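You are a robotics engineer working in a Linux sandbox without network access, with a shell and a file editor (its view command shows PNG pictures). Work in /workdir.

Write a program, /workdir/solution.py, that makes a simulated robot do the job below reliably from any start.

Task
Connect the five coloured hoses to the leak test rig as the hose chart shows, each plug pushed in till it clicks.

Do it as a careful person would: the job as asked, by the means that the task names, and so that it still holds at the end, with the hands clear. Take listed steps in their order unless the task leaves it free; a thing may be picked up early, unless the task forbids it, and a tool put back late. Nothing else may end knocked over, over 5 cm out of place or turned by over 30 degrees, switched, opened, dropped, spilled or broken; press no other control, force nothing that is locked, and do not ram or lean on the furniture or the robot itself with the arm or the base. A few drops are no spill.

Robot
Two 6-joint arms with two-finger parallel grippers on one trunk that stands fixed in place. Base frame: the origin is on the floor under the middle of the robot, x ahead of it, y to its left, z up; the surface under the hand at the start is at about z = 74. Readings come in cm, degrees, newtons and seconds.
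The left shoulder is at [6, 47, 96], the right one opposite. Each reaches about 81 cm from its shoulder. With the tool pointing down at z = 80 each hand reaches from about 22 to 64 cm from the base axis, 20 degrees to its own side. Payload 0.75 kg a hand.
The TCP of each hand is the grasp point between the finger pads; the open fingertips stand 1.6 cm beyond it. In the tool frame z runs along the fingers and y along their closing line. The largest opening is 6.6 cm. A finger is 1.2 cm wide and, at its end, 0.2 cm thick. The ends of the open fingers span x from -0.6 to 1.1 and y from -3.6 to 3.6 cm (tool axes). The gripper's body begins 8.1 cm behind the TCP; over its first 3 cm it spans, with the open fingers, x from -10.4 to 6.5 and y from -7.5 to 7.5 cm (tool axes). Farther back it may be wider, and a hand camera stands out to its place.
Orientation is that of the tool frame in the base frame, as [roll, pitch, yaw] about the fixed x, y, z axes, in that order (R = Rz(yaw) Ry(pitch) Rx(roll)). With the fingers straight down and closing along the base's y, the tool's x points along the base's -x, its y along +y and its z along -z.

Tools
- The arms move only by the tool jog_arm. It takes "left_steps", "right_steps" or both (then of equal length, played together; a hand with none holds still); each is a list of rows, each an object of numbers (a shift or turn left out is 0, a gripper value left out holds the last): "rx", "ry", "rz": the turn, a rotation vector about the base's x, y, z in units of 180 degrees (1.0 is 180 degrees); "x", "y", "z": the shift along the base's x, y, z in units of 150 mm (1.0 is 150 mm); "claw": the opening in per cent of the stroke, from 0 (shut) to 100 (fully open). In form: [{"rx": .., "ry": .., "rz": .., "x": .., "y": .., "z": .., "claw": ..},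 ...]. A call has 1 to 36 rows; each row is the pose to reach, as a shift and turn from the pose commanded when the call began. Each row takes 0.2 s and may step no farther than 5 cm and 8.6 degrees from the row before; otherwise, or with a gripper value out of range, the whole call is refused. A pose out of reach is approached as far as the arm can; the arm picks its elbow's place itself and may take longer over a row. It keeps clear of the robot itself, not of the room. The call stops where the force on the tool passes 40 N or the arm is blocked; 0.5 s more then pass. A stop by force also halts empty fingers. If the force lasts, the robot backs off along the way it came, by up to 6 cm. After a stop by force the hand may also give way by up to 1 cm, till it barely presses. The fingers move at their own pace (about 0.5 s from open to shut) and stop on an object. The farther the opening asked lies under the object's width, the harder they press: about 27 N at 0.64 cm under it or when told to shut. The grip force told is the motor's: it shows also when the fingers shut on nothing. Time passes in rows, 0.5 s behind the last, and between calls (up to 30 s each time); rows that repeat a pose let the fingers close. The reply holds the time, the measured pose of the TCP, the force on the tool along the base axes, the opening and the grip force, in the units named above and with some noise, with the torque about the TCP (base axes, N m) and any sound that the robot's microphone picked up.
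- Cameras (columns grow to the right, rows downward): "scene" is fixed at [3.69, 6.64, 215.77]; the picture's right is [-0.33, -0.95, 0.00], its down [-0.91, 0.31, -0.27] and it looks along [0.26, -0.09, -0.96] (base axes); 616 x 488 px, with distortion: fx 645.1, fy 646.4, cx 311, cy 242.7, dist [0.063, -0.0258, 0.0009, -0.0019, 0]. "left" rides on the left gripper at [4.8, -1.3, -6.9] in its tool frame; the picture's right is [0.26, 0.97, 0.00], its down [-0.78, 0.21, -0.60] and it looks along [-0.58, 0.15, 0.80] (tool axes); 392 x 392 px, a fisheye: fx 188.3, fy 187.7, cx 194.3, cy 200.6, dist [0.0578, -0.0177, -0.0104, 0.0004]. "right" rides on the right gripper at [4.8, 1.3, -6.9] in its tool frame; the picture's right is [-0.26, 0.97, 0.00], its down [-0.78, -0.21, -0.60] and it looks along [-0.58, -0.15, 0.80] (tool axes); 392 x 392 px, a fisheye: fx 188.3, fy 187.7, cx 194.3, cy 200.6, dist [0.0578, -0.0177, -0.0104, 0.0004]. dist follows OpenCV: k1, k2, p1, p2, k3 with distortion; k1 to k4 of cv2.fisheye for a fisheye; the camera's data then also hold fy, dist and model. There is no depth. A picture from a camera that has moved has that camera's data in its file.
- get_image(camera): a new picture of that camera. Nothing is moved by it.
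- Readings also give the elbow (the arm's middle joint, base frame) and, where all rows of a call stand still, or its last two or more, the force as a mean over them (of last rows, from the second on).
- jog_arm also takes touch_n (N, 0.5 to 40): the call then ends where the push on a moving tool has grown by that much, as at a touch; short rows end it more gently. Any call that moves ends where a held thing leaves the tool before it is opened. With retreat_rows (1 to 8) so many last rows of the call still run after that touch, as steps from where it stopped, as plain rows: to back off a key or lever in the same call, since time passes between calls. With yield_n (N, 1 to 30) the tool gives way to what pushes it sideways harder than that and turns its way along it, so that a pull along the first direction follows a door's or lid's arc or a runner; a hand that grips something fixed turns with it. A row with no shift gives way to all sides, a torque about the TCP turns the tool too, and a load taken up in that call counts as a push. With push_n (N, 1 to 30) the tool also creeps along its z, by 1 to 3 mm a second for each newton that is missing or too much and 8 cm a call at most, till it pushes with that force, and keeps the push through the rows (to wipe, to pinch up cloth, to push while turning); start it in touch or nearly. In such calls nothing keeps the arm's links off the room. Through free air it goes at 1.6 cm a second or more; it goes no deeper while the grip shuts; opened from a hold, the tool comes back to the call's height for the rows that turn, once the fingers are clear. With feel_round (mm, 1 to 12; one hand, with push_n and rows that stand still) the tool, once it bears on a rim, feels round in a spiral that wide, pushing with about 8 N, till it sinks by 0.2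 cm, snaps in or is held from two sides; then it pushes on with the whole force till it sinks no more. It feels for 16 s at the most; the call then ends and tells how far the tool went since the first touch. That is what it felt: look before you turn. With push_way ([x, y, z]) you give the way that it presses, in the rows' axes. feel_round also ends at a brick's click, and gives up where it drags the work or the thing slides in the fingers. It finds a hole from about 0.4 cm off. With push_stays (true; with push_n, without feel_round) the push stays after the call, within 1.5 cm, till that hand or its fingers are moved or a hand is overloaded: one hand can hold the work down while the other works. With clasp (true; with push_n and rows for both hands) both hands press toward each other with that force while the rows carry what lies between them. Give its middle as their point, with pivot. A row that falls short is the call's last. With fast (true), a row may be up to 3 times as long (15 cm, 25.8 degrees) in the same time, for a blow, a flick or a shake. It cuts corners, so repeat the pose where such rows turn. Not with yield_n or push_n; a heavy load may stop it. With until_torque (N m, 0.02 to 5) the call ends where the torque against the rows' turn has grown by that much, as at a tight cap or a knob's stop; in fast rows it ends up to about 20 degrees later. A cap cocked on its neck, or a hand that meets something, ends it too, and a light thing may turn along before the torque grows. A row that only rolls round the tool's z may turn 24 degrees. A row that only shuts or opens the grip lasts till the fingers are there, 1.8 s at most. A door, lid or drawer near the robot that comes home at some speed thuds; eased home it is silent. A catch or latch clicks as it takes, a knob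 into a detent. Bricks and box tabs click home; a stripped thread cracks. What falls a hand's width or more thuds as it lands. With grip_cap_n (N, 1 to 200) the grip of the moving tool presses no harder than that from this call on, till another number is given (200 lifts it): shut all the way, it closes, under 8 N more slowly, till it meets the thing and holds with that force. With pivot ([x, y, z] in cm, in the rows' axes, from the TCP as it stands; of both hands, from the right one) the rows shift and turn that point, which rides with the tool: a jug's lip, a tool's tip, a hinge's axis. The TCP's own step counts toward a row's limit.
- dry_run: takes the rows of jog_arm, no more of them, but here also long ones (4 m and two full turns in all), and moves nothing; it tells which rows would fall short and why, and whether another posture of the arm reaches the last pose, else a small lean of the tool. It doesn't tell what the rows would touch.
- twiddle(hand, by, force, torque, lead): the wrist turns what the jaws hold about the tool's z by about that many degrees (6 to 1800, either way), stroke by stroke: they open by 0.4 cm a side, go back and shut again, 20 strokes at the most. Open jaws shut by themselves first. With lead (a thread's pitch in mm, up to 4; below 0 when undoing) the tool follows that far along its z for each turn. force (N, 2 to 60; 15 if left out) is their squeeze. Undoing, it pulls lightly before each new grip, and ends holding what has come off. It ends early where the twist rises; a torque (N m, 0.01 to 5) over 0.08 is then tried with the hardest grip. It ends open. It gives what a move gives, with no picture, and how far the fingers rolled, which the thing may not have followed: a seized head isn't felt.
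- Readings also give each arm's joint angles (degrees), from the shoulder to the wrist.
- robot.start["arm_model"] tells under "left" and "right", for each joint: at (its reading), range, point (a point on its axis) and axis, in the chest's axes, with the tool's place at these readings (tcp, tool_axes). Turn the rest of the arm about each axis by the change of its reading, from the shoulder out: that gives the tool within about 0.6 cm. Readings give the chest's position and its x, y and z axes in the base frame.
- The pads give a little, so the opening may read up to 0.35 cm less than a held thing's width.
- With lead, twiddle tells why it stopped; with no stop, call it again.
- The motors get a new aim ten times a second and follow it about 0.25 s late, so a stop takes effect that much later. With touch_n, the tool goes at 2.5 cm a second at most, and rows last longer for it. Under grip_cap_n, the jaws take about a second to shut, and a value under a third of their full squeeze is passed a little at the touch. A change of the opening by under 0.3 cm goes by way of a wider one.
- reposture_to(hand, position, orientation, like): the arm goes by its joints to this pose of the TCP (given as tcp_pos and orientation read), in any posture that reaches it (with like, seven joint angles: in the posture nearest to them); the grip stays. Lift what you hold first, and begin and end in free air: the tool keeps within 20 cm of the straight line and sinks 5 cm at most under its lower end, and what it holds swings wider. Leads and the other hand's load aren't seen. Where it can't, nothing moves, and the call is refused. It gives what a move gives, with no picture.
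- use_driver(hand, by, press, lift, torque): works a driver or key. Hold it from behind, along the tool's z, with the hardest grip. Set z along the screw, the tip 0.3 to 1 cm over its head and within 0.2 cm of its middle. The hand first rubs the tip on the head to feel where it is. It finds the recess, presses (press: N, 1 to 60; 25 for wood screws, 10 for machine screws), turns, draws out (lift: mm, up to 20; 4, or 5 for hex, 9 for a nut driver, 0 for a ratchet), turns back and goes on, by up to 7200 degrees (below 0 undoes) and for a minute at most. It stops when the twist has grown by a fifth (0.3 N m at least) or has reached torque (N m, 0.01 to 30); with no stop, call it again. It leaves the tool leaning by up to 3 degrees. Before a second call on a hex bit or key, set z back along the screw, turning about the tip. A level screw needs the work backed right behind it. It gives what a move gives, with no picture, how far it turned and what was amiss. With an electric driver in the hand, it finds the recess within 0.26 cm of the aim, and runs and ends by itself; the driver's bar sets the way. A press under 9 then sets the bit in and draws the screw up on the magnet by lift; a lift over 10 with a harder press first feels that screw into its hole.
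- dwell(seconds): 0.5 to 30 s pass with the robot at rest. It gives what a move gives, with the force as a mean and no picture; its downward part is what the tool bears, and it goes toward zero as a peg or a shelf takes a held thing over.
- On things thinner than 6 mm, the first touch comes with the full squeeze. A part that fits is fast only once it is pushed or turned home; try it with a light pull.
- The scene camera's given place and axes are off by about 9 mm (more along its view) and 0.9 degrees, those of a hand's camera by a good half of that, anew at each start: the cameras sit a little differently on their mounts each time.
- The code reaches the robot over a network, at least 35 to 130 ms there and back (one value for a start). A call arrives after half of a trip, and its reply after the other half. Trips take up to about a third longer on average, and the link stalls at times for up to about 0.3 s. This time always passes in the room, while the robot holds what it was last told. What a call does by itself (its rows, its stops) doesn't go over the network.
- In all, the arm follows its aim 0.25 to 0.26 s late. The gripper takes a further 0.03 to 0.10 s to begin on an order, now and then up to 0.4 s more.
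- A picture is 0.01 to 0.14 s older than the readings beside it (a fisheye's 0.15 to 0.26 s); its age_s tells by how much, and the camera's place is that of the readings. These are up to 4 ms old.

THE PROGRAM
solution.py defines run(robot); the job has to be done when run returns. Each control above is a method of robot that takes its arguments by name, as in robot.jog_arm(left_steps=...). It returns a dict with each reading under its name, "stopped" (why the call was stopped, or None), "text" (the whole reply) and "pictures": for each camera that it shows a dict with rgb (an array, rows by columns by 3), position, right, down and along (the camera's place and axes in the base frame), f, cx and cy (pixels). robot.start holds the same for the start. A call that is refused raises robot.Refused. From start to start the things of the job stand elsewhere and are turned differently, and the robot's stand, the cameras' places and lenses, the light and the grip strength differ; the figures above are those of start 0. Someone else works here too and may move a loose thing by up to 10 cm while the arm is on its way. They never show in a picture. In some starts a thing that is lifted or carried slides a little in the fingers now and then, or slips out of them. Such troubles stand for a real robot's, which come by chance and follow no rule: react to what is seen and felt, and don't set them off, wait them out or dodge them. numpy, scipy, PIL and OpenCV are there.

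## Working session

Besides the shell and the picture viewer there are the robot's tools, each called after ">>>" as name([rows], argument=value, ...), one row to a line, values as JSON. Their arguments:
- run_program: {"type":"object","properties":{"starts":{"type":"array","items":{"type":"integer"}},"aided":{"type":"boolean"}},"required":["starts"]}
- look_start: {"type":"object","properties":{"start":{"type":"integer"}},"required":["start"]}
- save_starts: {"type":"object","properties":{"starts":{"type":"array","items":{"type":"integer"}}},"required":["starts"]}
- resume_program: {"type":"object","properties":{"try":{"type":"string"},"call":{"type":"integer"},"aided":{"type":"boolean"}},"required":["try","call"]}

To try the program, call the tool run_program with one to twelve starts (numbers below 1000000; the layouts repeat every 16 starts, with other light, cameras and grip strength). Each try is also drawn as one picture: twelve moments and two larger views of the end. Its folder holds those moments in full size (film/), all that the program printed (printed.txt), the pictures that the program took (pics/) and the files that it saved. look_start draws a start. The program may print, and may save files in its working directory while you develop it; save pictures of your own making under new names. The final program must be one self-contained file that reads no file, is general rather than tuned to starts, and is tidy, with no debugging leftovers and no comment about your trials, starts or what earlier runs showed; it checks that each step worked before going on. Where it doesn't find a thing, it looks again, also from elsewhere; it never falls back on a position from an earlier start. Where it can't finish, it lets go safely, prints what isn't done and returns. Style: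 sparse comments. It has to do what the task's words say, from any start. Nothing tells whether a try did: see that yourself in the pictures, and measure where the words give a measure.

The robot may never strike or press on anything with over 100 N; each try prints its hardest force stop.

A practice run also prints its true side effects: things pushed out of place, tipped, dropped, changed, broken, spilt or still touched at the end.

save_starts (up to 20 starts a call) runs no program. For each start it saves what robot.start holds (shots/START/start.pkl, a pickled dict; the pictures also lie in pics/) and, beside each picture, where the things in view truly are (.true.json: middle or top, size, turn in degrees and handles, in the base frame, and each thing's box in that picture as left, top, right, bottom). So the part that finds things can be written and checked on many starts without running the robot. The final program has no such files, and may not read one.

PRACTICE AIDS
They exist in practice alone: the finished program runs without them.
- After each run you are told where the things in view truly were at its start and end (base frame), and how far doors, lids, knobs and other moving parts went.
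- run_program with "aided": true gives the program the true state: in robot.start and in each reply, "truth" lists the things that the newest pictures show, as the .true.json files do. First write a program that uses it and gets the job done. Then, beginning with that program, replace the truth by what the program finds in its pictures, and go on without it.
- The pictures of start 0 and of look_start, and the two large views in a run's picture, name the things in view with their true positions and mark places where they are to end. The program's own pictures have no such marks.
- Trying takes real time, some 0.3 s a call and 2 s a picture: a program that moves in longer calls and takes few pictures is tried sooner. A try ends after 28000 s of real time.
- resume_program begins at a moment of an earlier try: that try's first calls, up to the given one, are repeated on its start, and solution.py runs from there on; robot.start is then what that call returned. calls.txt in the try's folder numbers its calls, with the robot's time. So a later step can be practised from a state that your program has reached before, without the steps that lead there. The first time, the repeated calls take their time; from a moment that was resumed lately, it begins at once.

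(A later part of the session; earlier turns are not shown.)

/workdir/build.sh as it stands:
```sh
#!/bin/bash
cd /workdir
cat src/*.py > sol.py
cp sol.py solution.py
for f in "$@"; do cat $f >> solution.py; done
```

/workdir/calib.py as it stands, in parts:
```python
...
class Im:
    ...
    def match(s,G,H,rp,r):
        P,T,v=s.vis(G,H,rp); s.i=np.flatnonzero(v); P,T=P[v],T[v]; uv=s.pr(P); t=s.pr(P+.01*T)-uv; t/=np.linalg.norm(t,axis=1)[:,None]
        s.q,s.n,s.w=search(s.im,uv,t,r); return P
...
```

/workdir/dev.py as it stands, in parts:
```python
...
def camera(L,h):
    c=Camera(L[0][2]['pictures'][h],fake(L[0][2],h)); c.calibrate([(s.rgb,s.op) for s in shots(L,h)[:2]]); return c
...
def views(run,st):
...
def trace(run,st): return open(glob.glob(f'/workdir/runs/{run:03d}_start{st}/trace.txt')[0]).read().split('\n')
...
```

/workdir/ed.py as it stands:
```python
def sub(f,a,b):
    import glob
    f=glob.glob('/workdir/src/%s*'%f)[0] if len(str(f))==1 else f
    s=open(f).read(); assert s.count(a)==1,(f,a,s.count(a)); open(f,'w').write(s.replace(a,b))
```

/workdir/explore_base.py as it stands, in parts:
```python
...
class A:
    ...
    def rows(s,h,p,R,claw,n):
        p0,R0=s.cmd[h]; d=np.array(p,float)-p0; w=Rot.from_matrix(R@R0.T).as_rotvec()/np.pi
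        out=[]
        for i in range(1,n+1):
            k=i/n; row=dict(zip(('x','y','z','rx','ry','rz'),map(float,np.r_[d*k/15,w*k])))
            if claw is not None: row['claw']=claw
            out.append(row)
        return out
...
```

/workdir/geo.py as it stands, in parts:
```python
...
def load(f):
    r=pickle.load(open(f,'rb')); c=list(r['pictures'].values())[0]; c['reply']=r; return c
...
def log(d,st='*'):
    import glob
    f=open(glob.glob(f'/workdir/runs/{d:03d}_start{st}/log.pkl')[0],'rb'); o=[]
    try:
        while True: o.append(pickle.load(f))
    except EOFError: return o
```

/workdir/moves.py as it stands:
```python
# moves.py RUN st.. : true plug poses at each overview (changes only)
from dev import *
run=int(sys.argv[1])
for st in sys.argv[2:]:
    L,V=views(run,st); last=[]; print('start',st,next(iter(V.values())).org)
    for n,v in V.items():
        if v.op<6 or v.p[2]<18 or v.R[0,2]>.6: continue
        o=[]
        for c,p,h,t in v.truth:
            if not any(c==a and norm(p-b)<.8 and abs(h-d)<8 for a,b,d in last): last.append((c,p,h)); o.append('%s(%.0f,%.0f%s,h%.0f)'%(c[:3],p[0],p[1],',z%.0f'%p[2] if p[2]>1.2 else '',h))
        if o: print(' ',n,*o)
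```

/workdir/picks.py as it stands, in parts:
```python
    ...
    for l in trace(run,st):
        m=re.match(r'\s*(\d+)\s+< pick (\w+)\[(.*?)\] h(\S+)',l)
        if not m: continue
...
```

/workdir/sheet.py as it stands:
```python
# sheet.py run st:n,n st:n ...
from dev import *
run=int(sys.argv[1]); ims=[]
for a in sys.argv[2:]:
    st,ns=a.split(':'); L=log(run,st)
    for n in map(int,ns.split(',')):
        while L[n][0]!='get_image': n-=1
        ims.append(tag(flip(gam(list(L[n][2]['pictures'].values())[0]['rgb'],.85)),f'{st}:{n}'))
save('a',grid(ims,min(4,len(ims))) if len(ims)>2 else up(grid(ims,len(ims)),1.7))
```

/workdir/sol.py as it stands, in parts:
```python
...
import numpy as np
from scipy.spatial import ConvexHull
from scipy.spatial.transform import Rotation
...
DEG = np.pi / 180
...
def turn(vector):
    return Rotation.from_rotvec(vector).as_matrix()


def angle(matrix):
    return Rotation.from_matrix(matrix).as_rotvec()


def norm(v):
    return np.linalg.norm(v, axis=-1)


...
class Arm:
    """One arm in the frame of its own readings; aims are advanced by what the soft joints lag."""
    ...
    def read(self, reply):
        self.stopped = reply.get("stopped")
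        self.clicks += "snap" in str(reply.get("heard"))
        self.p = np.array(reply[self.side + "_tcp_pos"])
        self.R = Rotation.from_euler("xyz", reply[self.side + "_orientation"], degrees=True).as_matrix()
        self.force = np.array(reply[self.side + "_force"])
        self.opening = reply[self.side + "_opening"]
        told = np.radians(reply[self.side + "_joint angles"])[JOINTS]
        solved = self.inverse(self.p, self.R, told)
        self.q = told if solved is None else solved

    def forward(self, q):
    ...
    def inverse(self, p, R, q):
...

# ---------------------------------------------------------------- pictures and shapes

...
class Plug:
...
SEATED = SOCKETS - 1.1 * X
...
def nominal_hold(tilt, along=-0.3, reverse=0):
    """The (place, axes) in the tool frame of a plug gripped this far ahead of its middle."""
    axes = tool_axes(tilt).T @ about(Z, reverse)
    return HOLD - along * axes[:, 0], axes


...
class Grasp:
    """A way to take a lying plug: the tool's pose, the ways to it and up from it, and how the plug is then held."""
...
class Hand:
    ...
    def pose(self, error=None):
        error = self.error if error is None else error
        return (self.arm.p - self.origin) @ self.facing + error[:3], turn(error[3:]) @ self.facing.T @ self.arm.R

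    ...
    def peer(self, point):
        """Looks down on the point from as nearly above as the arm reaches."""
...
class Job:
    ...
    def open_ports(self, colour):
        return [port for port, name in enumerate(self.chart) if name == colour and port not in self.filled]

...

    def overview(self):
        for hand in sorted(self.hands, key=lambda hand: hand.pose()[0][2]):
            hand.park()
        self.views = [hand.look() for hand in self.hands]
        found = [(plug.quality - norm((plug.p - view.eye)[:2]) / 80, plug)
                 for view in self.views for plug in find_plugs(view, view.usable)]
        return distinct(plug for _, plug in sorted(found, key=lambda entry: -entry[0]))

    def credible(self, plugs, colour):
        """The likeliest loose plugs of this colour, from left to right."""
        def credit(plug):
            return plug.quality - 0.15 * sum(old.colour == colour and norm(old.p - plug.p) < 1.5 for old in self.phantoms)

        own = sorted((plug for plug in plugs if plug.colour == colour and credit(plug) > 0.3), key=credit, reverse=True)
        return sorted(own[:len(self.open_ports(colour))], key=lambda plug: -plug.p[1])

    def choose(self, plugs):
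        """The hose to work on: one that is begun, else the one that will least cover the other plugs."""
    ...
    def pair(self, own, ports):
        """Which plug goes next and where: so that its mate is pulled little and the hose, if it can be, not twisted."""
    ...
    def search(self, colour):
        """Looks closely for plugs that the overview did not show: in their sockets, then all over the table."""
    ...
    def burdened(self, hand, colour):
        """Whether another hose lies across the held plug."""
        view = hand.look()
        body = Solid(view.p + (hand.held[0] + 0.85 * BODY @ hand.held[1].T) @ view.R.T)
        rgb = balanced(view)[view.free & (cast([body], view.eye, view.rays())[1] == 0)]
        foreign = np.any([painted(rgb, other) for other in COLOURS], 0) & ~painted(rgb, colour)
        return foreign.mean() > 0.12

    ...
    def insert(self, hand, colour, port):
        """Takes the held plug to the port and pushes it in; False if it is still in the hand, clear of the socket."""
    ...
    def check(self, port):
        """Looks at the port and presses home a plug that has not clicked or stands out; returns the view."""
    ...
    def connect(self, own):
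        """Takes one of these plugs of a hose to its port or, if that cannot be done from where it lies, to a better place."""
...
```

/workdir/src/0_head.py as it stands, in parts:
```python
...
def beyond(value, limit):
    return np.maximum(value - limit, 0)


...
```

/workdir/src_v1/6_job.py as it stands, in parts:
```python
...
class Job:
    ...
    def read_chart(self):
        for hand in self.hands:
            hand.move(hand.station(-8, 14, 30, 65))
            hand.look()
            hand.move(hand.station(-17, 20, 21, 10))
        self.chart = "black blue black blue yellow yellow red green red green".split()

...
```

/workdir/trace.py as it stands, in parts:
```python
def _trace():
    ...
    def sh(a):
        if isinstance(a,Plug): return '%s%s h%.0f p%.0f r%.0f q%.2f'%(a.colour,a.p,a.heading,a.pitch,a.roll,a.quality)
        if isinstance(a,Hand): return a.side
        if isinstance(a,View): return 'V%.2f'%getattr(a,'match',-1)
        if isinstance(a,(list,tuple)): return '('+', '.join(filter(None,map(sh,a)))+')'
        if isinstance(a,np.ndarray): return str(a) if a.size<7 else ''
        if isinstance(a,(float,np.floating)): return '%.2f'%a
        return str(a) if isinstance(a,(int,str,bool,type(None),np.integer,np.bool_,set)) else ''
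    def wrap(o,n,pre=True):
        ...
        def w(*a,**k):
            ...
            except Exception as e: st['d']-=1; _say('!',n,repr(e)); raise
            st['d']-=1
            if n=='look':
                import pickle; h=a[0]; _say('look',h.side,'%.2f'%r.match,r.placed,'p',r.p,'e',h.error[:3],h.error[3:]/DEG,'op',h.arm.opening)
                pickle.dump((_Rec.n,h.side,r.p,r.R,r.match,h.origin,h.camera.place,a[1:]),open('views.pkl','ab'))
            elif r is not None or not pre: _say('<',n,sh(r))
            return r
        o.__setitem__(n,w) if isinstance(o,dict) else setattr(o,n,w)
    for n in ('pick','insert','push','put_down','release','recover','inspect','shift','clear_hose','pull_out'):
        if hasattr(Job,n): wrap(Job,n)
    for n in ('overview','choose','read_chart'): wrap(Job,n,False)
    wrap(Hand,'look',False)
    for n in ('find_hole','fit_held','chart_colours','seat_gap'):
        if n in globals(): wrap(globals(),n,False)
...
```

```bash
cd /workdir && python3 - <<'E'
from ed import sub
sub(0,'import ConvexHull','import ConvexHull, KDTree')
sub('trace.py',"('pick','insert','push','put_down','release','recover','inspect','shift','clear_hose','pull_out')","('connect','pick','insert','push','put_down','search','check','press_home')")
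sub('trace.py',"('overview','choose','read_chart')","('overview','choose','examine','burdened','seat_gap')")
sub('trace.py',"        if isinstance(a,Hand)","        if isinstance(a,Grasp): return 'G%s'%a.args\n        if isinstance(a,Hand)")
sub('trace.py',"    wrap(Hand,'look',False)","""    wrap(Hand,'look',False); wrap(Hand,'let_go')
    gi=Grasp.__init__
    def g2(s,*a): gi(s,*a); s.args=np.array(a[1:],float).round(1).tolist()
    Grasp.__init__=g2""")
E
./build.sh; cat > mock.py <<'E'
from dev import *
import sol
L,V=views(9,0)
class R:
    start=L[0][2]
    class Refused(Exception): pass
    def __init__(s): s.a={h:Arm(s,h) for h in('left','right')}; s.c={h:(s.a[h].p,s.a[h].R) for h in s.a}; s.op={h:6.6 for h in s.a}; s.t=0
    def rep(s):
        r={'stopped':None}
        for h,a in s.a.items():
            a.q=a.inverse(*s.c[h],a.q)-a.sag; p,M,_=a.forward(a.q)
            r.update({h+'_tcp_pos':p,h+'_orientation':Rotation.from_matrix(M).as_euler('xyz',degrees=True),h+'_force':[0,0,0],h+'_opening':s.op[h],h+'_joint angles':np.insert(a.q/DEG,2,0)})
        return r
    def dwell(s,seconds): s.t+=.5; return s.rep()
    def reposture_to(s,hand,position,orientation,like=None): s.c[hand]=np.array(position),Rotation.from_euler('xyz',orientation,degrees=True).as_matrix(); return s.rep()
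    def jog_arm(s,**k):
        (h,rows),=k.items(); h=h[:-6]; w=rows[-1]; p,M=s.c[h]; s.t+=.5+.2*len(rows)
        A=np.array([[0]*6]+[[r[x] for x in('x','y','z','rx','ry','rz')] for r in rows]); assert norm(np.diff(A[:,:3],axis=0)).max()*15<5,'step'
        T=turn(A[:,3:]*np.pi); assert norm(angle(T[1:]@T[:-1].transpose(0,2,1))).max()<8.6*DEG
        s.c[h]=p+15*A[-1,:3],T[-1]@M
        if 'claw' in w: s.op[h]=max(w['claw']*.066,1.7)
        return s.rep()
    def get_image(s,camera): return {'pictures':{camera:{'rgb':[v for v in V.values() if v.h==camera and v.op>6][1].rgb}}}
rb=R(); J=Job(rb); J.chart="black blue black blue yellow yellow red green red green".split()
for h in J.hands: v=[v for v in V.values() if v.h==h.side][1]; h.origin=v.org0; h.camera.place=v.camera.place
def T(n,f):
    t=time.time(); t0=rb.t
    try: r=f()
    except Failed as e: r=repr(e)
    print(n,r if not isinstance(r,list) else len(r),'cpu %.1f sim %.1f'%(time.time()-t,rb.t-t0)); return r
P=T('overview',J.overview); c=J.choose(P); print(c); own=J.credible(P,c); pl,port=J.pair(own,J.open_ports(c)); print(pl.pose,port)
J.examine=lambda h,p:(p,h.peer(p.p)); sol.fit_plug=lambda s,c,st,d:Plug(c,st,1); sol.fit_held=lambda v,c,h,o:(h,3)
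T('connect',lambda:J.connect(own)); print(J.hands[0].pose()[0],J.hands[1].pose()[0])
T('check',lambda:J.check(3)); J.hands[0].held=nominal_hold(30); T('burd',lambda:J.burdened(J.hands[0],'red')); T('rec',J.recover); J.seat_gap=lambda *a:None; sol.find_plugs=lambda *a:[]; T('search',lambda:J.search('red'))
E
python3 mock.py
```

```text
overview 10 cpu 2.4 sim 3.8
green
[ -8.83   8.55   0.78  -1.99   0.17 -14.65] 7
connect None cpu 2.7 sim 16.9
[-17.04  43.17  21.08] [-20.28   7.83  13.17]
check <sol.View object at 0x7febdf265570> cpu 1.6 sim 20.8
burd True cpu 0.8 sim 0.5
rec None cpu 0.0 sim 4.8
search Failed('a red plug was not found') cpu 10.1 sim 40.2
```

```bash
cd /workdir && python3 - <<'E'
from ed import sub
sub(6,'6 * crosses + beyond(abs(y - mate.p[1]), 20)','9 * crosses + beyond(abs(y - mate.p[1]), 22)')
E
./build.sh trace.py
```

```text
(no output)
```

>>> run_program(starts=[0,1,2,6,9,13], aided=true)

```text
start 0: the program ran to its end; ended at 1049 s after 836 calls; force stops 1, the hardest at 40 N; side effects: none; picture: runs/011_start0/film.png
truly, at the start (base frame, cm): black hose middle [28.4, 10.9, 74.4]; black hose plug middle [40.6, 7.2, 74.8], turned -120.0 degrees; black hose plug middle [37.8, 2.0, 74.8], turned -122.0 degrees; blue hose middle [34.2, 23.3, 74.3]; blue hose plug middle [44.6, 30.7, 74.8], turned -67.0 degrees; blue hose plug middle [46.8, 25.8, 74.8], turned -67.0 degrees; yellow hose middle [35.8, -15.9, 74.3]; yellow hose plug middle [48.7, -15.8, 74.8], turned -102.0 degrees; yellow hose plug middle [47.5, -21.1, 74.8], turned -102.0 degrees; red hose middle [38.3, -37.7, 74.3]; red hose plug middle [50.7, -34.5, 74.8], turned -88.0 degrees; red hose plug middle [50.9, -39.9, 74.8], turned -88.0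 degrees; green hose middle [35.1, 3.6, 74.3]; green hose plug middle [47.9, 3.6, 74.8], turned -103.0 degrees; green hose plug middle [46.7, -1.6, 74.8], turned -104.0 degrees
truly, at the end (base frame, cm): black hose middle [47.8, 14.3, 78.2]; black hose plug middle [54.6, 28.4, 79.0], turned -88.0 degrees; black hose plug middle [54.6, 9.5, 79.0], turned -89.0 degrees; blue hose middle [44.2, 11.6, 76.6]; blue hose plug middle [54.7, 4.0, 79.0], turned -90.0 degrees; blue hose plug middle [54.7, 19.0, 79.0], turned -90.0 degrees; yellow hose middle [44.3, -3.3, 76.3]; yellow hose plug middle [54.7, -1.5, 79.0], turned -92.0 degrees; yellow hose plug middle [54.6, -9.5, 79.0], turned -90.0 degrees; red hose middle [42.8, -22.4, 76.5]; red hose plug middle [54.6, -15.0, 79.0], turned -89.0 degrees; red hose plug middle [54.7, -29.5, 79.0], turned -89.0 degrees; green hose middle [46.0, -27.4, 79.6]; green hose plug middle [54.6, -38.7, 79.0], turned -90.0 degrees; green hose plug middle [54.6, -20.5, 79.0], turned 91.0 degrees; hose chart middle [79.1, -0.4, 87.5], turned -88.0 degrees
the black plug is not where it seemed to be
the right arm stopped: stopped in row 4 (right hand): the held thing left the tool; the commanded pose is now the measured one
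All five hoses are connected.
real 2593 cpu 191

start 1: the program ran to its end; ended at 1548 s after 1127 calls; force stops 2, the hardest at 40 N; side effects: none; picture: runs/011_start1/film.png
truly, at the start (base frame, cm): black hose middle [34.4, -0.3, 74.4]; black hose plug middle [44.2, 8.1, 74.8], turned -60.0 degrees; black hose plug middle [46.6, 3.4, 74.8], turned -65.0 degrees; blue hose middle [35.4, 26.6, 74.3]; blue hose plug middle [47.7, 22.8, 74.8], turned -119.0 degrees; blue hose plug middle [45.0, 18.1, 74.8], turned -119.0 degrees; yellow hose middle [33.5, -24.7, 74.3]; yellow hose plug middle [45.8, -21.1, 74.8], turned -86.0 degrees; yellow hose plug middle [46.2, -26.5, 74.8], turned -86.0 degrees; red hose middle [29.8, -37.8, 74.3]; red hose plug middle [42.6, -38.2, 74.8], turned -104.0 degrees; red hose plug middle [41.3, -43.4, 74.8], turned -104.0 degrees; green hose middle [39.4, 0.8, 74.4]; green hose plug middle [51.5, -3.5, 74.8], turned -122.0 degrees; green hose plug middle [48.6, -8.1, 74.8], turned -119.0 degrees
truly, at the end (base frame, cm): black hose middle [49.6, -5.5, 78.5]; black hose plug middle [52.7, 0.1, 76.3], turned -151.0 degrees; black hose plug middle [54.6, 4.3, 79.0], turned -85.0 degrees; blue hose middle [44.1, 6.2, 75.9]; blue hose plug middle [54.7, 14.0, 79.0], turned -90.0 degrees; blue hose plug middle [54.6, -1.0, 79.0], turned -89.0 degrees; yellow hose middle [42.7, -9.5, 77.0]; yellow hose plug middle [54.7, -6.5, 79.0], turned -90.0 degrees; yellow hose plug middle [54.7, -14.5, 79.0], turned -91.0 degrees; red hose middle [44.3, -22.6, 77.4]; red hose plug middle [54.6, -20.0, 79.0], turned -90.0 degrees; red hose plug middle [54.5, -34.5, 79.0], turned -91.0 degrees; green hose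 middle [50.7, -26.5, 78.7]; green hose plug middle [54.5, -25.4, 79.0], turned -93.0 degrees; hose chart middle [79.3, -7.1, 87.5], turned -93.0 degrees
the measured one
the left arm stopped: stopped in row 7 (left hand): the held thing left the tool; the commanded pose is now the measured one
the left arm stopped: stopped in row 9 (left hand): the held thing left the tool; the commanded pose is now the measured one
the left arm stopped: stopped in row 10 (left hand): the held thing left the tool; the commanded pose is now the measured one
the left arm stopped: stopped in row 11 (left hand): the held thing left the tool; the commanded pose is now the measured one
the black plug was not gripped well
the left arm stopped: stopped in row 15 (left hand): the held thing left the tool; the commanded pose is now the measured one
the left arm stopped: stopped in row 11 (left hand): the force on the tool passed its limit at 40 N (the readings are from after the stop); the commanded pose is now the measured one
the left arm stopped: stopped in row 9 (left hand): the force on the tool passed its limit at 40 N (the readings are from after the stop); the commanded pose is now the measured one
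the left arm stopped: stopped in row 1 (left hand): the held thing left the tool; the commanded pose is now the measured one
the left arm stopped: stopped in row 7 (left hand): the held thing left the tool; the commanded pose is now the measured one
the left arm stopped: stopped in row 1 (left hand): the held thing left the tool; the commanded pose is now the measured one
the left arm stopped: stopped in row 9 (left hand): the held thing left the tool; the commanded pose is now the measured one
the black plug was not gripped well
the left arm stopped: stopped in row 7 (left hand): the held thing left the tool; the commanded pose is now the measured one
the left arm stopped: stopped in row 8 (left hand): the held thing left the tool; the commanded pose is now the measured one
the left arm stopped: stopped in row 13 (left hand): the held thing left the tool; the commanded pose is now the measured one
no hand can take the black plug where it lies
no hand can take the black plug where it lies
no hand can take the black plug where it lies
no hand can take the black plug where it lies
no hand can take the black plug where it lies
no hand can take the black plug where it lies
no hand can take the black plug where it lies
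no hand can take the black plug where it lies
no hand can take the black plug where it lies
no hand can take the black plug where it lies
the black plug is not where it seemed to be
Not connected: VENT
real 3426 cpu 254

start 2: the program ran to its end; ended at 1821 s after 1455 calls; force stops 14, the hardest at 40 N; side effects: none; picture: runs/011_start2/film.png
truly, at the start (base frame, cm): black hose middle [37.4, 13.4, 74.5]; black hose plug middle [47.8, 19.1, 74.8], turned -83.0 degrees; black hose plug middle [51.3, 13.0, 74.8], turned -84.0 degrees; blue hose middle [28.0, 23.9, 74.3]; blue hose plug middle [37.4, 32.6, 74.8], turned -60.0 degrees; blue hose plug middle [40.1, 27.9, 74.8], turned -60.0 degrees; yellow hose middle [37.9, -14.6, 74.3]; yellow hose plug middle [48.5, -7.3, 74.8], turned -68.0 degrees; yellow hose plug middle [50.5, -12.3, 74.8], turned -68.0 degrees; red hose middle [31.5, -24.5, 74.3]; red hose plug middle [44.2, -22.5, 74.8], turned -93.0 degrees; red hose plug middle [43.9, -27.9, 74.8], turned -93.0 degrees; green hose middle [39.6, 9.7, 74.3]; green hose plug middle [50.9, 3.8, 74.8], turned -128.0 degrees; green hose plug middle [47.5, -0.4, 74.8], turned -130.0 degrees
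truly, at the end (base frame, cm): black hose middle [44.6, 28.0, 76.7]; black hose plug middle [54.7, 19.5, 79.0], turned -89.0 degrees; black hose plug middle [54.7, 38.5, 79.0], turned -89.0 degrees; blue hose middle [44.3, 22.2, 77.2]; blue hose plug middle [54.7, 14.0, 79.0], turned -91.0 degrees; blue hose plug middle [54.7, 29.0, 79.0], turned -90.0 degrees; yellow hose middle [42.7, 5.6, 76.4]; yellow hose plug middle [54.7, 8.5, 79.0], turned -90.0 degrees; yellow hose plug middle [54.6, 0.5, 79.0], turned -91.0 degrees; red hose middle [41.8, -13.0, 75.5]; red hose plug middle [52.3, -3.0, 74.9], turned -80.0 degrees; red hose plug middle [54.6, -19.5, 79.0], turned -91.0 degrees; green hose middle [50.3, -13.4, 78.2]; green hose plug middle [54.7, -28.6, 79.0], turned -92.0 degrees; green hose plug middle [54.6, -10.5, 79.0], turned -90.0 degrees; hose chart middle [77.9, 6.4, 87.5], turned -91.0 degrees
the black plug is not where it seemed to be
the blue plug was not gripped well
the red plug is no longer there
the red plug is not where it seemed to be
the red plug is no longer there
the red plug is not where it seemed to be
a red plug was not found
the red plug is not where it seemed to be
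a red plug was not found
no hand can take the red plug where it lies
no hand can take the red plug where it lies
no hand can take the red plug where it lies
the red plug is not where it seemed to be
the red plug is not where it seemed to be
no hand can take the red plug where it lies
no hand can take the red plug where it lies
a red plug was not found
the red plug is not where it seemed to be
no hand can take the red plug where it lies
no hand can take the red plug where it lies
the red plug was not gripped well
the red plug was not gripped well
the red plug was not gripped well
the red plug was not gripped well
the red plug was not gripped well
the red plug was not gripped well
the red plug was not gripped well
the red plug was not gripped well
the red plug was not gripped well
Not connected: TEST
real 3497 cpu 309

start 6: the program ran to its end; ended at 724 s after 585 calls; force stops 0; side effects: none; picture: runs/011_start6/film.png
truly, at the start (base frame, cm): black hose middle [28.6, 2.1, 74.3]; black hose plug middle [37.9, 10.9, 74.8], turned -63.0 degrees; black hose plug middle [40.3, 6.7, 74.8], turned -57.0 degrees; blue hose middle [31.4, 22.5, 74.3]; blue hose plug middle [42.2, 29.5, 74.8], turned -69.0 degrees; blue hose plug middle [44.1, 24.5, 74.8], turned -69.0 degrees; yellow hose middle [33.3, -18.3, 74.4]; yellow hose plug middle [45.4, -14.4, 74.8], turned -91.0 degrees; yellow hose plug middle [46.1, -19.8, 74.8], turned -84.0 degrees; red hose middle [30.8, -21.2, 74.6]; red hose plug middle [42.7, -25.5, 74.8], turned -118.0 degrees; red hose plug middle [40.3, -29.9, 74.8], turned -121.0 degrees; green hose middle [37.5, 4.9, 74.4]; green hose plug middle [49.1, 10.2, 74.8], turned -77.0 degrees; green hose plug middle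 [50.2, 5.0, 74.8], turned -77.0 degrees
truly, at the end (base frame, cm): black hose middle [45.5, 21.8, 76.9]; black hose plug middle [54.7, 14.5, 79.0], turned -90.0 degrees; black hose plug middle [54.6, 33.4, 79.0], turned -88.0 degrees; blue hose middle [43.3, 18.7, 76.6]; blue hose plug middle [54.7, 24.0, 79.0], turned -90.0 degrees; blue hose plug middle [54.6, 9.0, 79.0], turned -91.0 degrees; yellow hose middle [45.6, -7.0, 77.0]; yellow hose plug middle [54.6, 3.5, 79.0], turned -89.0 degrees; yellow hose plug middle [54.6, -4.5, 79.0], turned -89.0 degrees; red hose middle [43.9, -13.7, 76.9]; red hose plug middle [54.7, -10.0, 79.0], turned -89.0 degrees; red hose plug middle [54.7, -24.5, 79.0], turned -90.0 degrees; green hose middle [47.5, -20.1, 78.3]; green hose plug middle [54.7, -33.7, 79.0], turned -91.0 degrees; green hose plug middle [54.6, -15.5, 79.0], turned -92.0 degrees; hose chart middle [80.0, 5.4, 87.5], turned -89.0 degrees
the green plug is not where it seemed to be
All five hoses are connected.
real 1719 cpu 127

start 9: the program ran to its end; ended at 737 s after 584 calls; force stops 0; side effects: none; picture: runs/011_start9/film.png
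truly, at the start (base frame, cm): black hose middle [29.4, 16.9, 74.4]; black hose plug middle [41.1, 22.0, 74.8], turned -80.0 degrees; black hose plug middle [42.1, 16.7, 74.8], turned -79.0 degrees; blue hose middle [31.0, 35.3, 74.3]; blue hose plug middle [43.7, 36.6, 74.8], turned -97.0 degrees; blue hose plug middle [43.1, 31.2, 74.8], turned -97.0 degrees; yellow hose middle [30.8, -2.7, 74.3]; yellow hose plug middle [43.3, -5.8, 74.8], turned -116.0 degrees; yellow hose plug middle [40.9, -10.7, 74.8], turned -116.0 degrees; red hose middle [30.4, -15.0, 74.3]; red hose plug middle [43.1, -16.2, 74.8], turned -107.0 degrees; red hose plug middle [41.5, -21.3, 74.8], turned -107.0 degrees; green hose middle [28.8, 9.3, 74.3]; green hose plug middle [40.9, 5.8, 74.8], turned -114.0 degrees; green hose plug middle [38.8, 1.0, 74.8], turned -119.0 degrees; hose chart middle [74.1, 7.0, 87.5], turned -88.0 degrees
truly, at the end (base frame, cm): black hose middle [38.8, 26.5, 77.4]; black hose plug middle [49.6, 38.4, 79.0], turned -88.0 degrees; black hose plug middle [49.7, 19.5, 79.0], turned -90.0 degrees; blue hose middle [38.0, 22.6, 76.6]; blue hose plug middle [49.7, 29.0, 79.0], turned -92.0 degrees; blue hose plug middle [49.7, 14.0, 79.0], turned -91.0 degrees; yellow hose middle [37.5, 4.7, 76.6]; yellow hose plug middle [49.6, 8.5, 79.0], turned -90.0 degrees; yellow hose plug middle [49.7, 0.5, 79.0], turned -89.0 degrees; red hose middle [37.8, -12.4, 76.5]; red hose plug middle [49.7, -5.0, 79.0], turned -89.0 degrees; red hose plug middle [49.7, -19.5, 79.0], turned -90.0 degrees; green hose middle [39.0, -18.2, 77.1]; green hose plug middle [49.7, -28.7, 79.0], turned -90.0 degrees; green hose plug middle [49.7, -10.5, 79.0], turned -89.0 degrees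; hose chart middle [74.1, 7.0, 87.5], turned -88.0 degrees
All five hoses are connected.
real 1729 cpu 138

start 13: the program ran to its end; ended at 1986 s after 1534 calls; force stops 8, the hardest at 40 N; side effects: none; picture: runs/011_start13/film.png
truly, at the start (base frame, cm): black hose middle [37.4, 17.0, 74.4]; black hose plug middle [49.0, 11.5, 74.8], turned -127.0 degrees; black hose plug middle [45.6, 7.3, 74.8], turned -129.0 degrees; blue hose middle [39.4, 23.6, 74.4]; blue hose plug middle [52.3, 25.5, 74.8], turned -94.0 degrees; blue hose plug middle [51.5, 20.1, 74.8], turned -94.0 degrees; yellow hose middle [26.9, -18.2, 74.5]; yellow hose plug middle [38.6, -13.6, 74.8], turned -85.0 degrees; yellow hose plug middle [39.8, -19.0, 74.9], turned -85.0 degrees; red hose middle [36.2, -24.7, 74.4]; red hose plug middle [48.5, -28.4, 74.8], turned -122.0 degrees; red hose plug middle [45.8, -33.1, 74.8], turned -118.0 degrees; green hose middle [33.5, -16.8, 74.4]; green hose plug middle [42.4, -7.6, 74.8], turned -56.0 degrees; green hose plug middle [45.3, -12.1, 74.8], turned -57.0 degrees
truly, at the end (base frame, cm): black hose middle [45.5, 15.1, 77.6]; black hose plug middle [54.6, 28.5, 79.0], turned -89.0 degrees; black hose plug middle [54.6, 9.5, 79.0], turned -90.0 degrees; blue hose middle [44.3, 16.2, 75.9]; blue hose plug middle [53.4, 27.9, 74.8], turned -71.0 degrees; blue hose plug middle [54.7, 4.0, 79.0], turned -90.0 degrees; yellow hose middle [50.0, -9.9, 75.7]; yellow hose plug middle [54.7, -1.5, 79.0], turned -90.0 degrees; yellow hose plug middle [55.5, -2.0, 74.8], turned -8.0 degrees; red hose middle [45.4, -24.4, 77.1]; red hose plug middle [54.7, -15.0, 79.0], turned -84.0 degrees; red hose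 plug middle [54.7, -29.5, 79.0], turned 92.0 degrees; green hose middle [47.6, -25.3, 77.9]; green hose plug middle [54.5, -38.7, 79.0], turned -90.0 degrees; green hose plug middle [54.2, -20.5, 78.9], turned -89.0 degrees; hose chart middle [80.6, -8.0, 87.5], turned -90.0 degrees
the yellow plug was not gripped well
the yellow plug is not where it seemed to be
the right arm stopped: stopped in row 4 (right hand): the held thing left the tool; the commanded pose is now the measured one
the right arm stopped: stopped in row 4 (right hand): the held thing left the tool; the commanded pose is now the measured one
the right arm stopped: stopped in row 4 (right hand): the held thing left the tool; the commanded pose is now the measured one
the blue plug is not where it seemed to be
the blue plug is not where it seemed to be
a blue plug was not found
a blue plug was not found
the red plug was not gripped well
a blue plug was not found
a blue plug was not found
the yellow plug was not gripped well
the right arm stopped: stopped in row 4 (right hand): the held thing left the tool; the commanded pose is now the measured one
a blue plug was not found
a blue plug was not found
the yellow plug was not gripped well
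the yellow plug was not gripped well
a blue plug was not found
a blue plug was not found
a blue plug was not found
a blue plug was not found
the yellow plug was not gripped well
the right arm stopped: stopped in row 4 (right hand): the held thing left the tool; the commanded pose is now the measured one
the yellow plug was not gripped well
no hand can take the yellow plug where it lies
no hand can take the yellow plug where it lies
no hand can take the yellow plug where it lies
no hand can take the yellow plug where it lies
no hand can take the yellow plug where it lies
a blue plug was not found
a blue plug was not found
a blue plug was not found
a blue plug was not found
Not connected: AIR, INLET
real 4247 cpu 406
```

```bash
cd /workdir && cat > acts.py <<'E'
# acts.py RUN st[:a-b].. : one line per action
from dev import *
import re
run=int(sys.argv[1])
for a in sys.argv[2:]:
    st,_,rg=a.partition(':'); lo,hi=map(int,(rg or '0-99999').split('-')); print('start',st,end='')
    for l in trace(run,st):
        m=re.match(r'\s*(\d+)\s+(.*)',l)
        if not m or not lo<=int(m[1])<=hi: continue
        n,t=m[1],m[2]; o=None
        if t.startswith('< choose'): o='\n%s %s'%(n,t.split()[-1][:3])
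        elif t.startswith('< examine'): k=re.search(r'\[(.*?)\] h(\S+)',t); o='(%.0f,%.0f,h%s)'%(*map(float,k[1].split()[:2]),k[2])
        elif t.startswith('> pick'): g=eval(t[t.index('G[')+1:].split(']')[0]+']'); o='%s[t%d h%d r%d a%.1f]'%('L' if 'left' in t else 'R',g[1],g[2],g[3],g[4])
        elif t.startswith('< burdened True'): o='BURD'
        elif t.startswith('> put_down'): o='put@'+n
        elif t.startswith('> insert'): o='ins%s@%s'%(t[-2],n)
        elif t.startswith('< push'): o='OK' if 'True' in t else 'x'
        elif t.startswith('> search'): o='search'
        elif t.startswith('> tug'): o='tug@'+n
        elif t.startswith('> press_home'): o='home'+t[13:]
        elif t.startswith('< seat_gap'): o='g'+t.split()[-1].replace('0.','.').replace('None','-')
        elif t.startswith('* stopped'): o=('SLIP@' if 'held' in t else 'STOP@')+n
        elif t.startswith('! connect') and 'stopped' not in t: o='!'+t[-18:-2]
        if o: print(o,end=' ')
    print()
E
python3 acts.py 11 0 6 9 1 2:0-1000 13:0-1100
```

```text
start 0
15 gre (-10,3,h-14) R[t30 h-13 r0 a-0.3] ins7@27 OK 
48 gre (-8,9,h42) R[t30 h41 r0 a-0.3] ins9@60 OK 
80 bla (-13,-15,h44) R[t15 h44 r0 a-0.3] put@94 
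104 bla (-17,1,h64) L[t25 h49 r-24 a-0.3] ins2@118 OK 
139 yel (-8,-11,h-2) R[t30 h-1 r0 a-0.3] BURD put@153 
163 yel (-12,-8,h30) R[t30 h29 r-12 a-1.0] ins4@177 OK 
197 yel (-3,-18,h-2) R[t40 h13 r-12 a-1.0] ins5@210 x x STOP@247 x x x x put@284 
294 yel (-9,-2,h19) R[t35 h18 r0 a-0.3] ins5@307 OK 
326 blu (-10,31,h23) L[t30 h23 r0 a-0.3] ins1@337 OK 
356 blu (-12,36,h36) L[t30 h36 r0 a-0.3] ins3@368 x x x x OK 
420 bla search g- ! it seemed to be 
457 red (-6,-30,h4) R[t30 h4 r-12 a-0.3] BURD put@471 
480 bla (-20,-13,h-179) R[t15 h1 r0 a-0.3] put@494 
504 bla (-19,-3,h-89) L[t30 h-89 r12 a-1.0] ins0@518 x x x x put@568 
578 bla (-11,28,h-3) L[t25 h11 r0 a0.3] ins0@589 OK 
611 red (-11,-29,h-4) R[t30 h-3 r-12 a-0.3] ins6@622 OK 
641 red (-7,-35,h-43) R[t30 h-42 r0 a-0.3] SLIP@656 
664 red (-8,-35,h-52) R[t35 h-51 r0 a-0.3] ins8@677 OK g.00 g-.09 g-.08 g-.09 g-.17 g-.03 g-.17 g- g-.13 g-.10 
730 gre (-7,4,h65) R[t30 h50 r0 a-1.0] BURD put@744 
754 gre (-12,-14,h-7) R[t35 h-6 r0 a-0.3] BURD put@767 
776 gre (-14,-17,h20) R[t30 h5 r0 a-0.3] ins7@787 OK g.02 g-.09 g-.11 g-.07 g-.24 g-.04 g-.11 g-.03 g-.09 g-.07 
start 6
15 gre (-7,5,h12) R[t30 h26 r12 a-0.3] ins7@31 x x x x x OK 
94 gre ! it seemed to be 
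104 gre (-7,11,h21) R[t40 h35 r12 a-1.0] BURD put@118 
128 gre (-13,0,h46) R[t30 h45 r0 a-0.3] BURD put@142 
152 gre (-11,-3,h31) R[t35 h31 r0 a-1.0] ins9@164 OK 
186 bla (-19,11,h28) L[t30 h27 r0 a-0.3] ins2@199 x OK 
231 bla (-13,2,h-43) L[t30 h-42 r0 a-0.3] ins0@243 OK 
268 yel (-12,-14,h1) R[t35 h0 r0 a-0.3] ins4@280 OK 
301 yel (-9,-21,h-19) R[t30 h-19 r0 a-0.3] ins5@315 x x x x x OK 
391 red (-16,-23,h-86) R[t30 h-85 r0 a-0.3] ins6@402 OK 
422 red (-19,-23,h-94) R[t30 h-93 r0 a-0.3] ins8@433 OK 
453 blu (-13,25,h7) L[t30 h22 r0 a-0.3] BURD put@466 
475 blu (-15,30,h20) L[t35 h19 r0 a-0.3] ins1@486 OK 
505 blu (-16,18,h-53) L[t30 h-67 r0 a-0.3] ins3@518 x x OK g-.01 g-.09 g-.14 g-.00 g.01 g.04 g-.05 g-.09 g-.09 g.04 
start 9
15 gre (-13,-4,h-29) R[t30 h-14 r0 a-0.3] ins7@27 OK 
47 gre (-10,2,h35) R[t30 h35 r0 a-0.3] ins9@59 OK 
80 yel (-9,-11,h-26) L[t30 h-26 r0 a-0.3] ins4@92 OK 
115 yel (-11,-16,h-45) R[t30 h-44 r0 a-0.3] ins5@130 x OK 
162 red (-9,-21,h-15) R[t30 h-14 r0 a-0.3] BURD put@178 
188 red (-13,-20,h1) R[t35 h0 r0 a-0.3] BURD put@202 
212 red (-17,-15,h17) R[t30 h16 r0 a-0.3] ins6@226 OK 
246 red (-12,-26,h-31) R[t30 h-30 r0 a-0.3] ins8@257 x OK 
285 bla (-11,17,h11) L[t30 h11 r0 a-0.3] ins0@296 OK 
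316 bla (-9,11,h-43) L[t30 h-27 r12 a-0.3] ins2@327 OK 
346 blu (-9,26,h-6) L[t30 h8 r0 a-0.3] ins3@357 OK 
377 blu (-7,32,h29) L[t30 h29 r0 a-0.3] BURD put@390 
399 blu (-8,29,h29) L[t35 h29 r0 a-0.3] BURD put@412 
421 blu (-9,27,h20) L[t35 h35 r0 a-0.3] ins1@434 OK g-.11 g-.17 g-.13 g-.11 g-.01 g-.15 g-.07 g- g-.12 g-.07 
489 gre (-9,-14,h11) R[t30 h10 r0 a-0.3] BURD put@502 
511 gre (-12,-19,h3) R[t35 h3 r0 a-0.3] ins7@523 x OK g-.07 g-.05 g-.09 g-.09 g-.01 g-.05 g-.16 g-.12 g-.10 g-.08 
start 1
15 gre (-8,2,h-30) R[t30 h-29 r0 a-0.3] ins7@26 OK 
47 gre (-5,8,h16) R[t30 h16 r0 a-0.3] ins9@59 OK 
81 blu (-12,28,h-29) L[t30 h-44 r-12 a-0.3] ins3@93 x x x x OK 
151 blu (-9,33,h48) L[t30 h47 r0 a-0.3] ins1@162 OK 
181 bla (-7,-32,h-46) R[t30 h-46 r0 a-0.3] ins2@195 x OK 
232 bla (-18,3,h100) R[t15 h100 r0 a-0.3] put@244 
254 bla (-21,4,h52) L[t30 h22 r-12 a-0.3] ins0@266 SLIP@267 
276 yel (-11,-11,h5) R[t30 h5 r-12 a-0.3] ins4@290 OK 
310 bla (-5,5,h-28) L[t35 h-13 r-12 a-1.0] ins0@328 SLIP@329 
338 yel (-11,-17,h-62) R[t30 h-62 r0 a-0.3] ins5@351 OK 
371 red (-14,-28,h-14) R[t30 h-28 r0 a-0.3] SLIP@382 
390 red (-14,-26,h-9) R[t30 h-8 r-12 a-0.3] ins6@401 put@404 
413 red (-16,-34,h-54) R[t35 h-38 r0 a-0.3] ins8@425 OK 
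446 red (-11,-10,h43) R[t25 h43 r12 a-0.3] ins6@459 OK 
479 bla search g- (-3,6,h-27) L[t40 h2 r-24 a-1.0] BURD put@509 SLIP@510 
519 bla (-8,4,h-11) L[t30 h-26 r-12 a-0.3] ins0@537 SLIP@538 
547 bla (-12,10,h-12) L[t30 h-11 r12 a-0.3] ins0@562 SLIP@563 
572 bla (-21,8,h178) L[t15 h192 r12 a-0.3] ins0@585 SLIP@586 
595 bla (-14,-22,h-33) R[t20 h147 r0 a-0.3] put@612 
622 bla search g- (-19,-5,h-63) R[t25 h-78 r12 a-0.3] put@658 
668 bla (-21,-1,h-91) L[t25 h-90 r12 a-0.3] !not gripped well 
689 bla (-21,-1,h-81) L[t30 h-81 r0 a0.3] ins0@703 SLIP@704 
713 bla (-12,-15,h20) R[t8 h19 r0 a-0.3] put@727 
737 bla (-15,5,h-19) L[t30 h-18 r0 a-1.0] ins0@751 STOP@752 
761 bla (-18,11,h28) L[t30 h13 r0 a-0.3] ins0@775 STOP@776 SLIP@777 
784 bla (-11,15,h53) L[t30 h22 r0 a-0.3] ins0@797 SLIP@798 
806 bla (-15,15,h62) L[t30 h62 r-12 a-0.3] ins0@820 SLIP@821 
830 bla (-16,13,h62) L[t30 h31 r-12 a-0.3] ins0@844 SLIP@845 
854 bla (-4,13,h99) L[t15 h69 r-24 a-0.3] !not gripped well 
873 bla (-3,12,h1) L[t30 h0 r-24 a-1.0] ins0@891 SLIP@892 
901 bla (-18,-9,h-103) L[t40 h-87 r24 a-0.3] BURD put@915 SLIP@916 
925 bla (-15,-12,h-76) R[t15 h-75 r12 a-1.0] put@943 
953 bla (-21,0,h-12) L[t25 h-11 r-12 a-0.3] ins0@967 SLIP@968 
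977 bla !ug where it lies 
981 bla !ug where it lies 
985 bla search g- !ug where it lies 
1010 bla search g- !ug where it lies 
1040 bla search g- !ug where it lies 
1059 bla search g- !ug where it lies 
1084 bla !ug where it lies 
1088 bla !ug where it lies 
1092 bla search g- !ug where it lies 
1117 bla !ug where it lies 
1121 bla ! it seemed to be 
start 2
15 gre (-10,-6,h-38) R[t30 h-22 r12 a-0.3] ins7@28 OK 
51 gre (-6,-1,h17) R[t40 h32 r0 a-0.3] BURD put@65 
75 gre (-11,-3,h41) R[t35 h40 r0 a-0.3] ins9@87 OK 
107 yel (-8,-12,h23) L[t30 h7 r-24 a-0.3] ins4@119 OK 
139 yel (-6,-17,h-35) R[t35 h-35 r0 a-0.3] ins5@156 OK 
178 red (-13,-28,h-4) R[t30 h-4 r0 a-0.3] ins6@192 OK 
213 red (-13,-33,h-56) R[t30 h-56 r0 a-0.3] ins8@224 OK 
243 bla (-9,14,h10) L[t30 h10 r0 a-0.3] ins2@254 OK 
273 bla (-5,8,h-2) L[t30 h-1 r0 a-1.0] ins0@284 put@290 
299 bla ! it seemed to be 
307 blu (-20,28,h30) L[t30 h29 r0 a-0.3] ins1@322 put@325 
334 bla (-11,30,h69) L[t25 h68 r0 a-0.3] ins0@345 OK 
369 blu (-10,27,h19) L[t30 h18 r12 a-1.0] !not gripped well 
388 blu (-8,27,h4) L[t20 h4 r0 a-0.3] ins1@403 OK 
423 blu (-8,15,h-59) L[t30 h-58 r0 a-0.3] BURD put@436 
445 blu (-10,13,h-29) L[t30 h1 r0 a-0.3] ins3@458 x x x OK g-.11 g-.10 g-.11 g-.16 g-.12 g- g.43 home(right, 6, 0.43) STOP@536 x g-.05 g-.06 g-.03 
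555 red search g.37 home(right, 6, 0.37) STOP@571 x (0,-9,h-7) R[t40 h-6 r0 a-1.0] ! no longer there 
589 red search g.41 home(right, 6, 0.41) STOP@606 x ! it seemed to be 
634 red search g.36 home(right, 6, 0.36) STOP@652 x (0,-9,h-4) R[t40 h-4 r0 a-1.0] ! no longer there 
670 red search g.36 home(right, 6, 0.36) STOP@689 x ! it seemed to be 
702 yel search g-.51 home(left, 5, -0.51) STOP@721 x 
731 red search g.34 home(right, 6, 0.34) STOP@745 x 
802 red search g.34 home(right, 6, 0.34) STOP@822 x ! it seemed to be 
850 red search g.34 home(right, 6, 0.34) STOP@865 x 
922 red search g.34 home(right, 6, 0.34) STOP@938 x !ug where it lies 
948 red search g.32 home(right, 6, 0.32) STOP@966 x !ug where it lies 
976 red !ug where it lies 
980 red search g- 
start 13
15 gre (-12,-7,h33) R[t25 h32 r0 a-0.3] ins7@26 OK 
46 gre (-14,-2,h29) R[t30 h14 r0 a-0.3] ins9@57 OK 
75 yel (-12,-24,h20) R[t20 h20 r-12 a-0.3] !not gripped well 
96 yel (-12,-21,h38) R[t30 h68 r0 a-0.3] ins5@109 STOP@121 x STOP@131 x STOP@143 x STOP@155 x STOP@167 x STOP@179 x put@181 
191 yel (-13,-10,h29) R[t35 h14 r-12 a-0.3] ins4@207 OK 
229 yel ! it seemed to be 
237 yel (-2,-6,h55) R[t35 h40 r-24 a-0.3] SLIP@248 
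256 yel (-2,-6,h58) R[t40 h27 r-24 a-0.3] SLIP@267 
275 yel (-2,-6,h62) R[t30 h31 r-24 a-0.3] SLIP@286 
294 bla (-8,16,h-37) L[t30 h-36 r0 a-0.3] ins0@306 OK 
326 bla (-12,12,h-50) L[t30 h-49 r0 a-0.3] ins2@338 OK 
362 blu (-2,26,h-43) L[t30 h-27 r24 a-1.0] ins3@376 STOP@390 OK 
400 blu search g- ! it seemed to be 
411 blu ! it seemed to be 
419 blu search g- 
471 blu search g- 
523 red (-6,-34,h-52) R[t30 h-36 r0 a-0.3] BURD put@536 
545 red (-2,-22,h-1) R[t40 h-16 r12 a-0.3] ins6@558 OK 
579 red (-7,-34,h-40) R[t30 h-39 r0 a-0.3] ins8@592 x STOP@620 x x x x x put@667 
677 red (-10,-30,h-68) R[t35 h-67 r0 a-0.3] !not gripped well 
698 red (-13,-31,h-85) R[t35 h-70 r0 a-0.3] ins8@709 OK 
729 blu search g- 
781 blu search g- 
833 yel (-2,-1,h73) R[t40 h43 r-24 a-0.3] !not gripped well 
850 yel (-2,-0,h74) R[t40 h43 r-24 a-1.0] SLIP@862 
871 blu search g- 
923 blu search g- 
975 yel search g- (-2,0,h72) R[t20 h56 r-24 a-0.3] SLIP@989 !not gripped well 
998 yel search g- (-2,1,h76) R[t35 h45 r-24 a-0.3] !not gripped well 
1022 blu search g- 
1074 blu search g- 
```

```bash
cd /workdir && cat >> dev.py <<'E'
def origin(run,st):
    f=open(glob.glob(f'/workdir/runs/{run:03d}_start{st}/views.pkl')[0],'rb'); org=pickle.load(f)[5]
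    return np.array([min((52,57),key=lambda x:abs(x-org[0])) if min(abs(org[0]-52),abs(org[0]-57))<1 else round(org[0]),5*round(org[1]/5),74.])
def plugs_of(r,org): return [(t['name'].split()[0],t['centre']-org,(t['yaw']+270)%360-180,t['tilt']-90) for t in r.get('truth') or [] if 'plug' in t['name']]
E
cat > unseat.py <<'E'
from dev import *
run=int(sys.argv[1])
for st in sys.argv[2:]:
    L=log(run,st); org=origin(run,st); S={}; print('start',st,org[:2],end=': ')
    for n,(k,kw,r) in enumerate(L):
        T=plugs_of(r,org)
        for port in range(10):
            here=[t for t in T if norm(t[1]-SEATED[port])<.3]
            if here: S[port]=(n,here[0][0])
            elif port in S:
                own=[t for t in T if t[0]==S[port][1]]
                if len(own)==2 or any(norm(t[1]-SEATED[port])<2 for t in own): print('port',port,'out',S.pop(port)[0],n,min(own,key=lambda t:norm(t[1]-SEATED[port]))[1],end='; ')
    print()
E
python3 unseat.py 11 0 1 2 6 9 13; python3 sheet.py 11 0:15,46,48,80 1:13,79,179,230 1:252,274,759,804
```

```text
start 0 [57. -5.]: port 7 out 157 158 [ -2.6 -15.4   5.3]; 
start 1 [ 57. -10.]: port 8 out 613 614 [ -2.4 -24.2   5. ]; port 7 out 751 752 [ -2.4 -15.2   5. ]; port 9 out 751 752 [ -2.4 -33.4   5. ]; port 7 out 775 776 [ -2.5 -15.2   5. ]; port 2 out 881 882 [-2.4 14.2  4.9]; 
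start 2 [57.  5.]: port 6 out 577 578 [-2.5 -9.8  4.6]; port 6 out 658 659 [-2.5 -9.8  4.6]; port 6 out 965 966 [ -2.7 -10.    5. ]; port 6 out 1188 1189 [ -2.7 -10.    4.9]; port 6 out 1246 1247 [-2.8 -9.7  4.9]; 
start 6 [57.  0.]: 
start 9 [52.  5.]: port 7 out 206 207 [ -8.6 -13.6   0.8]; 
start 13 [58. -5.]: 
```

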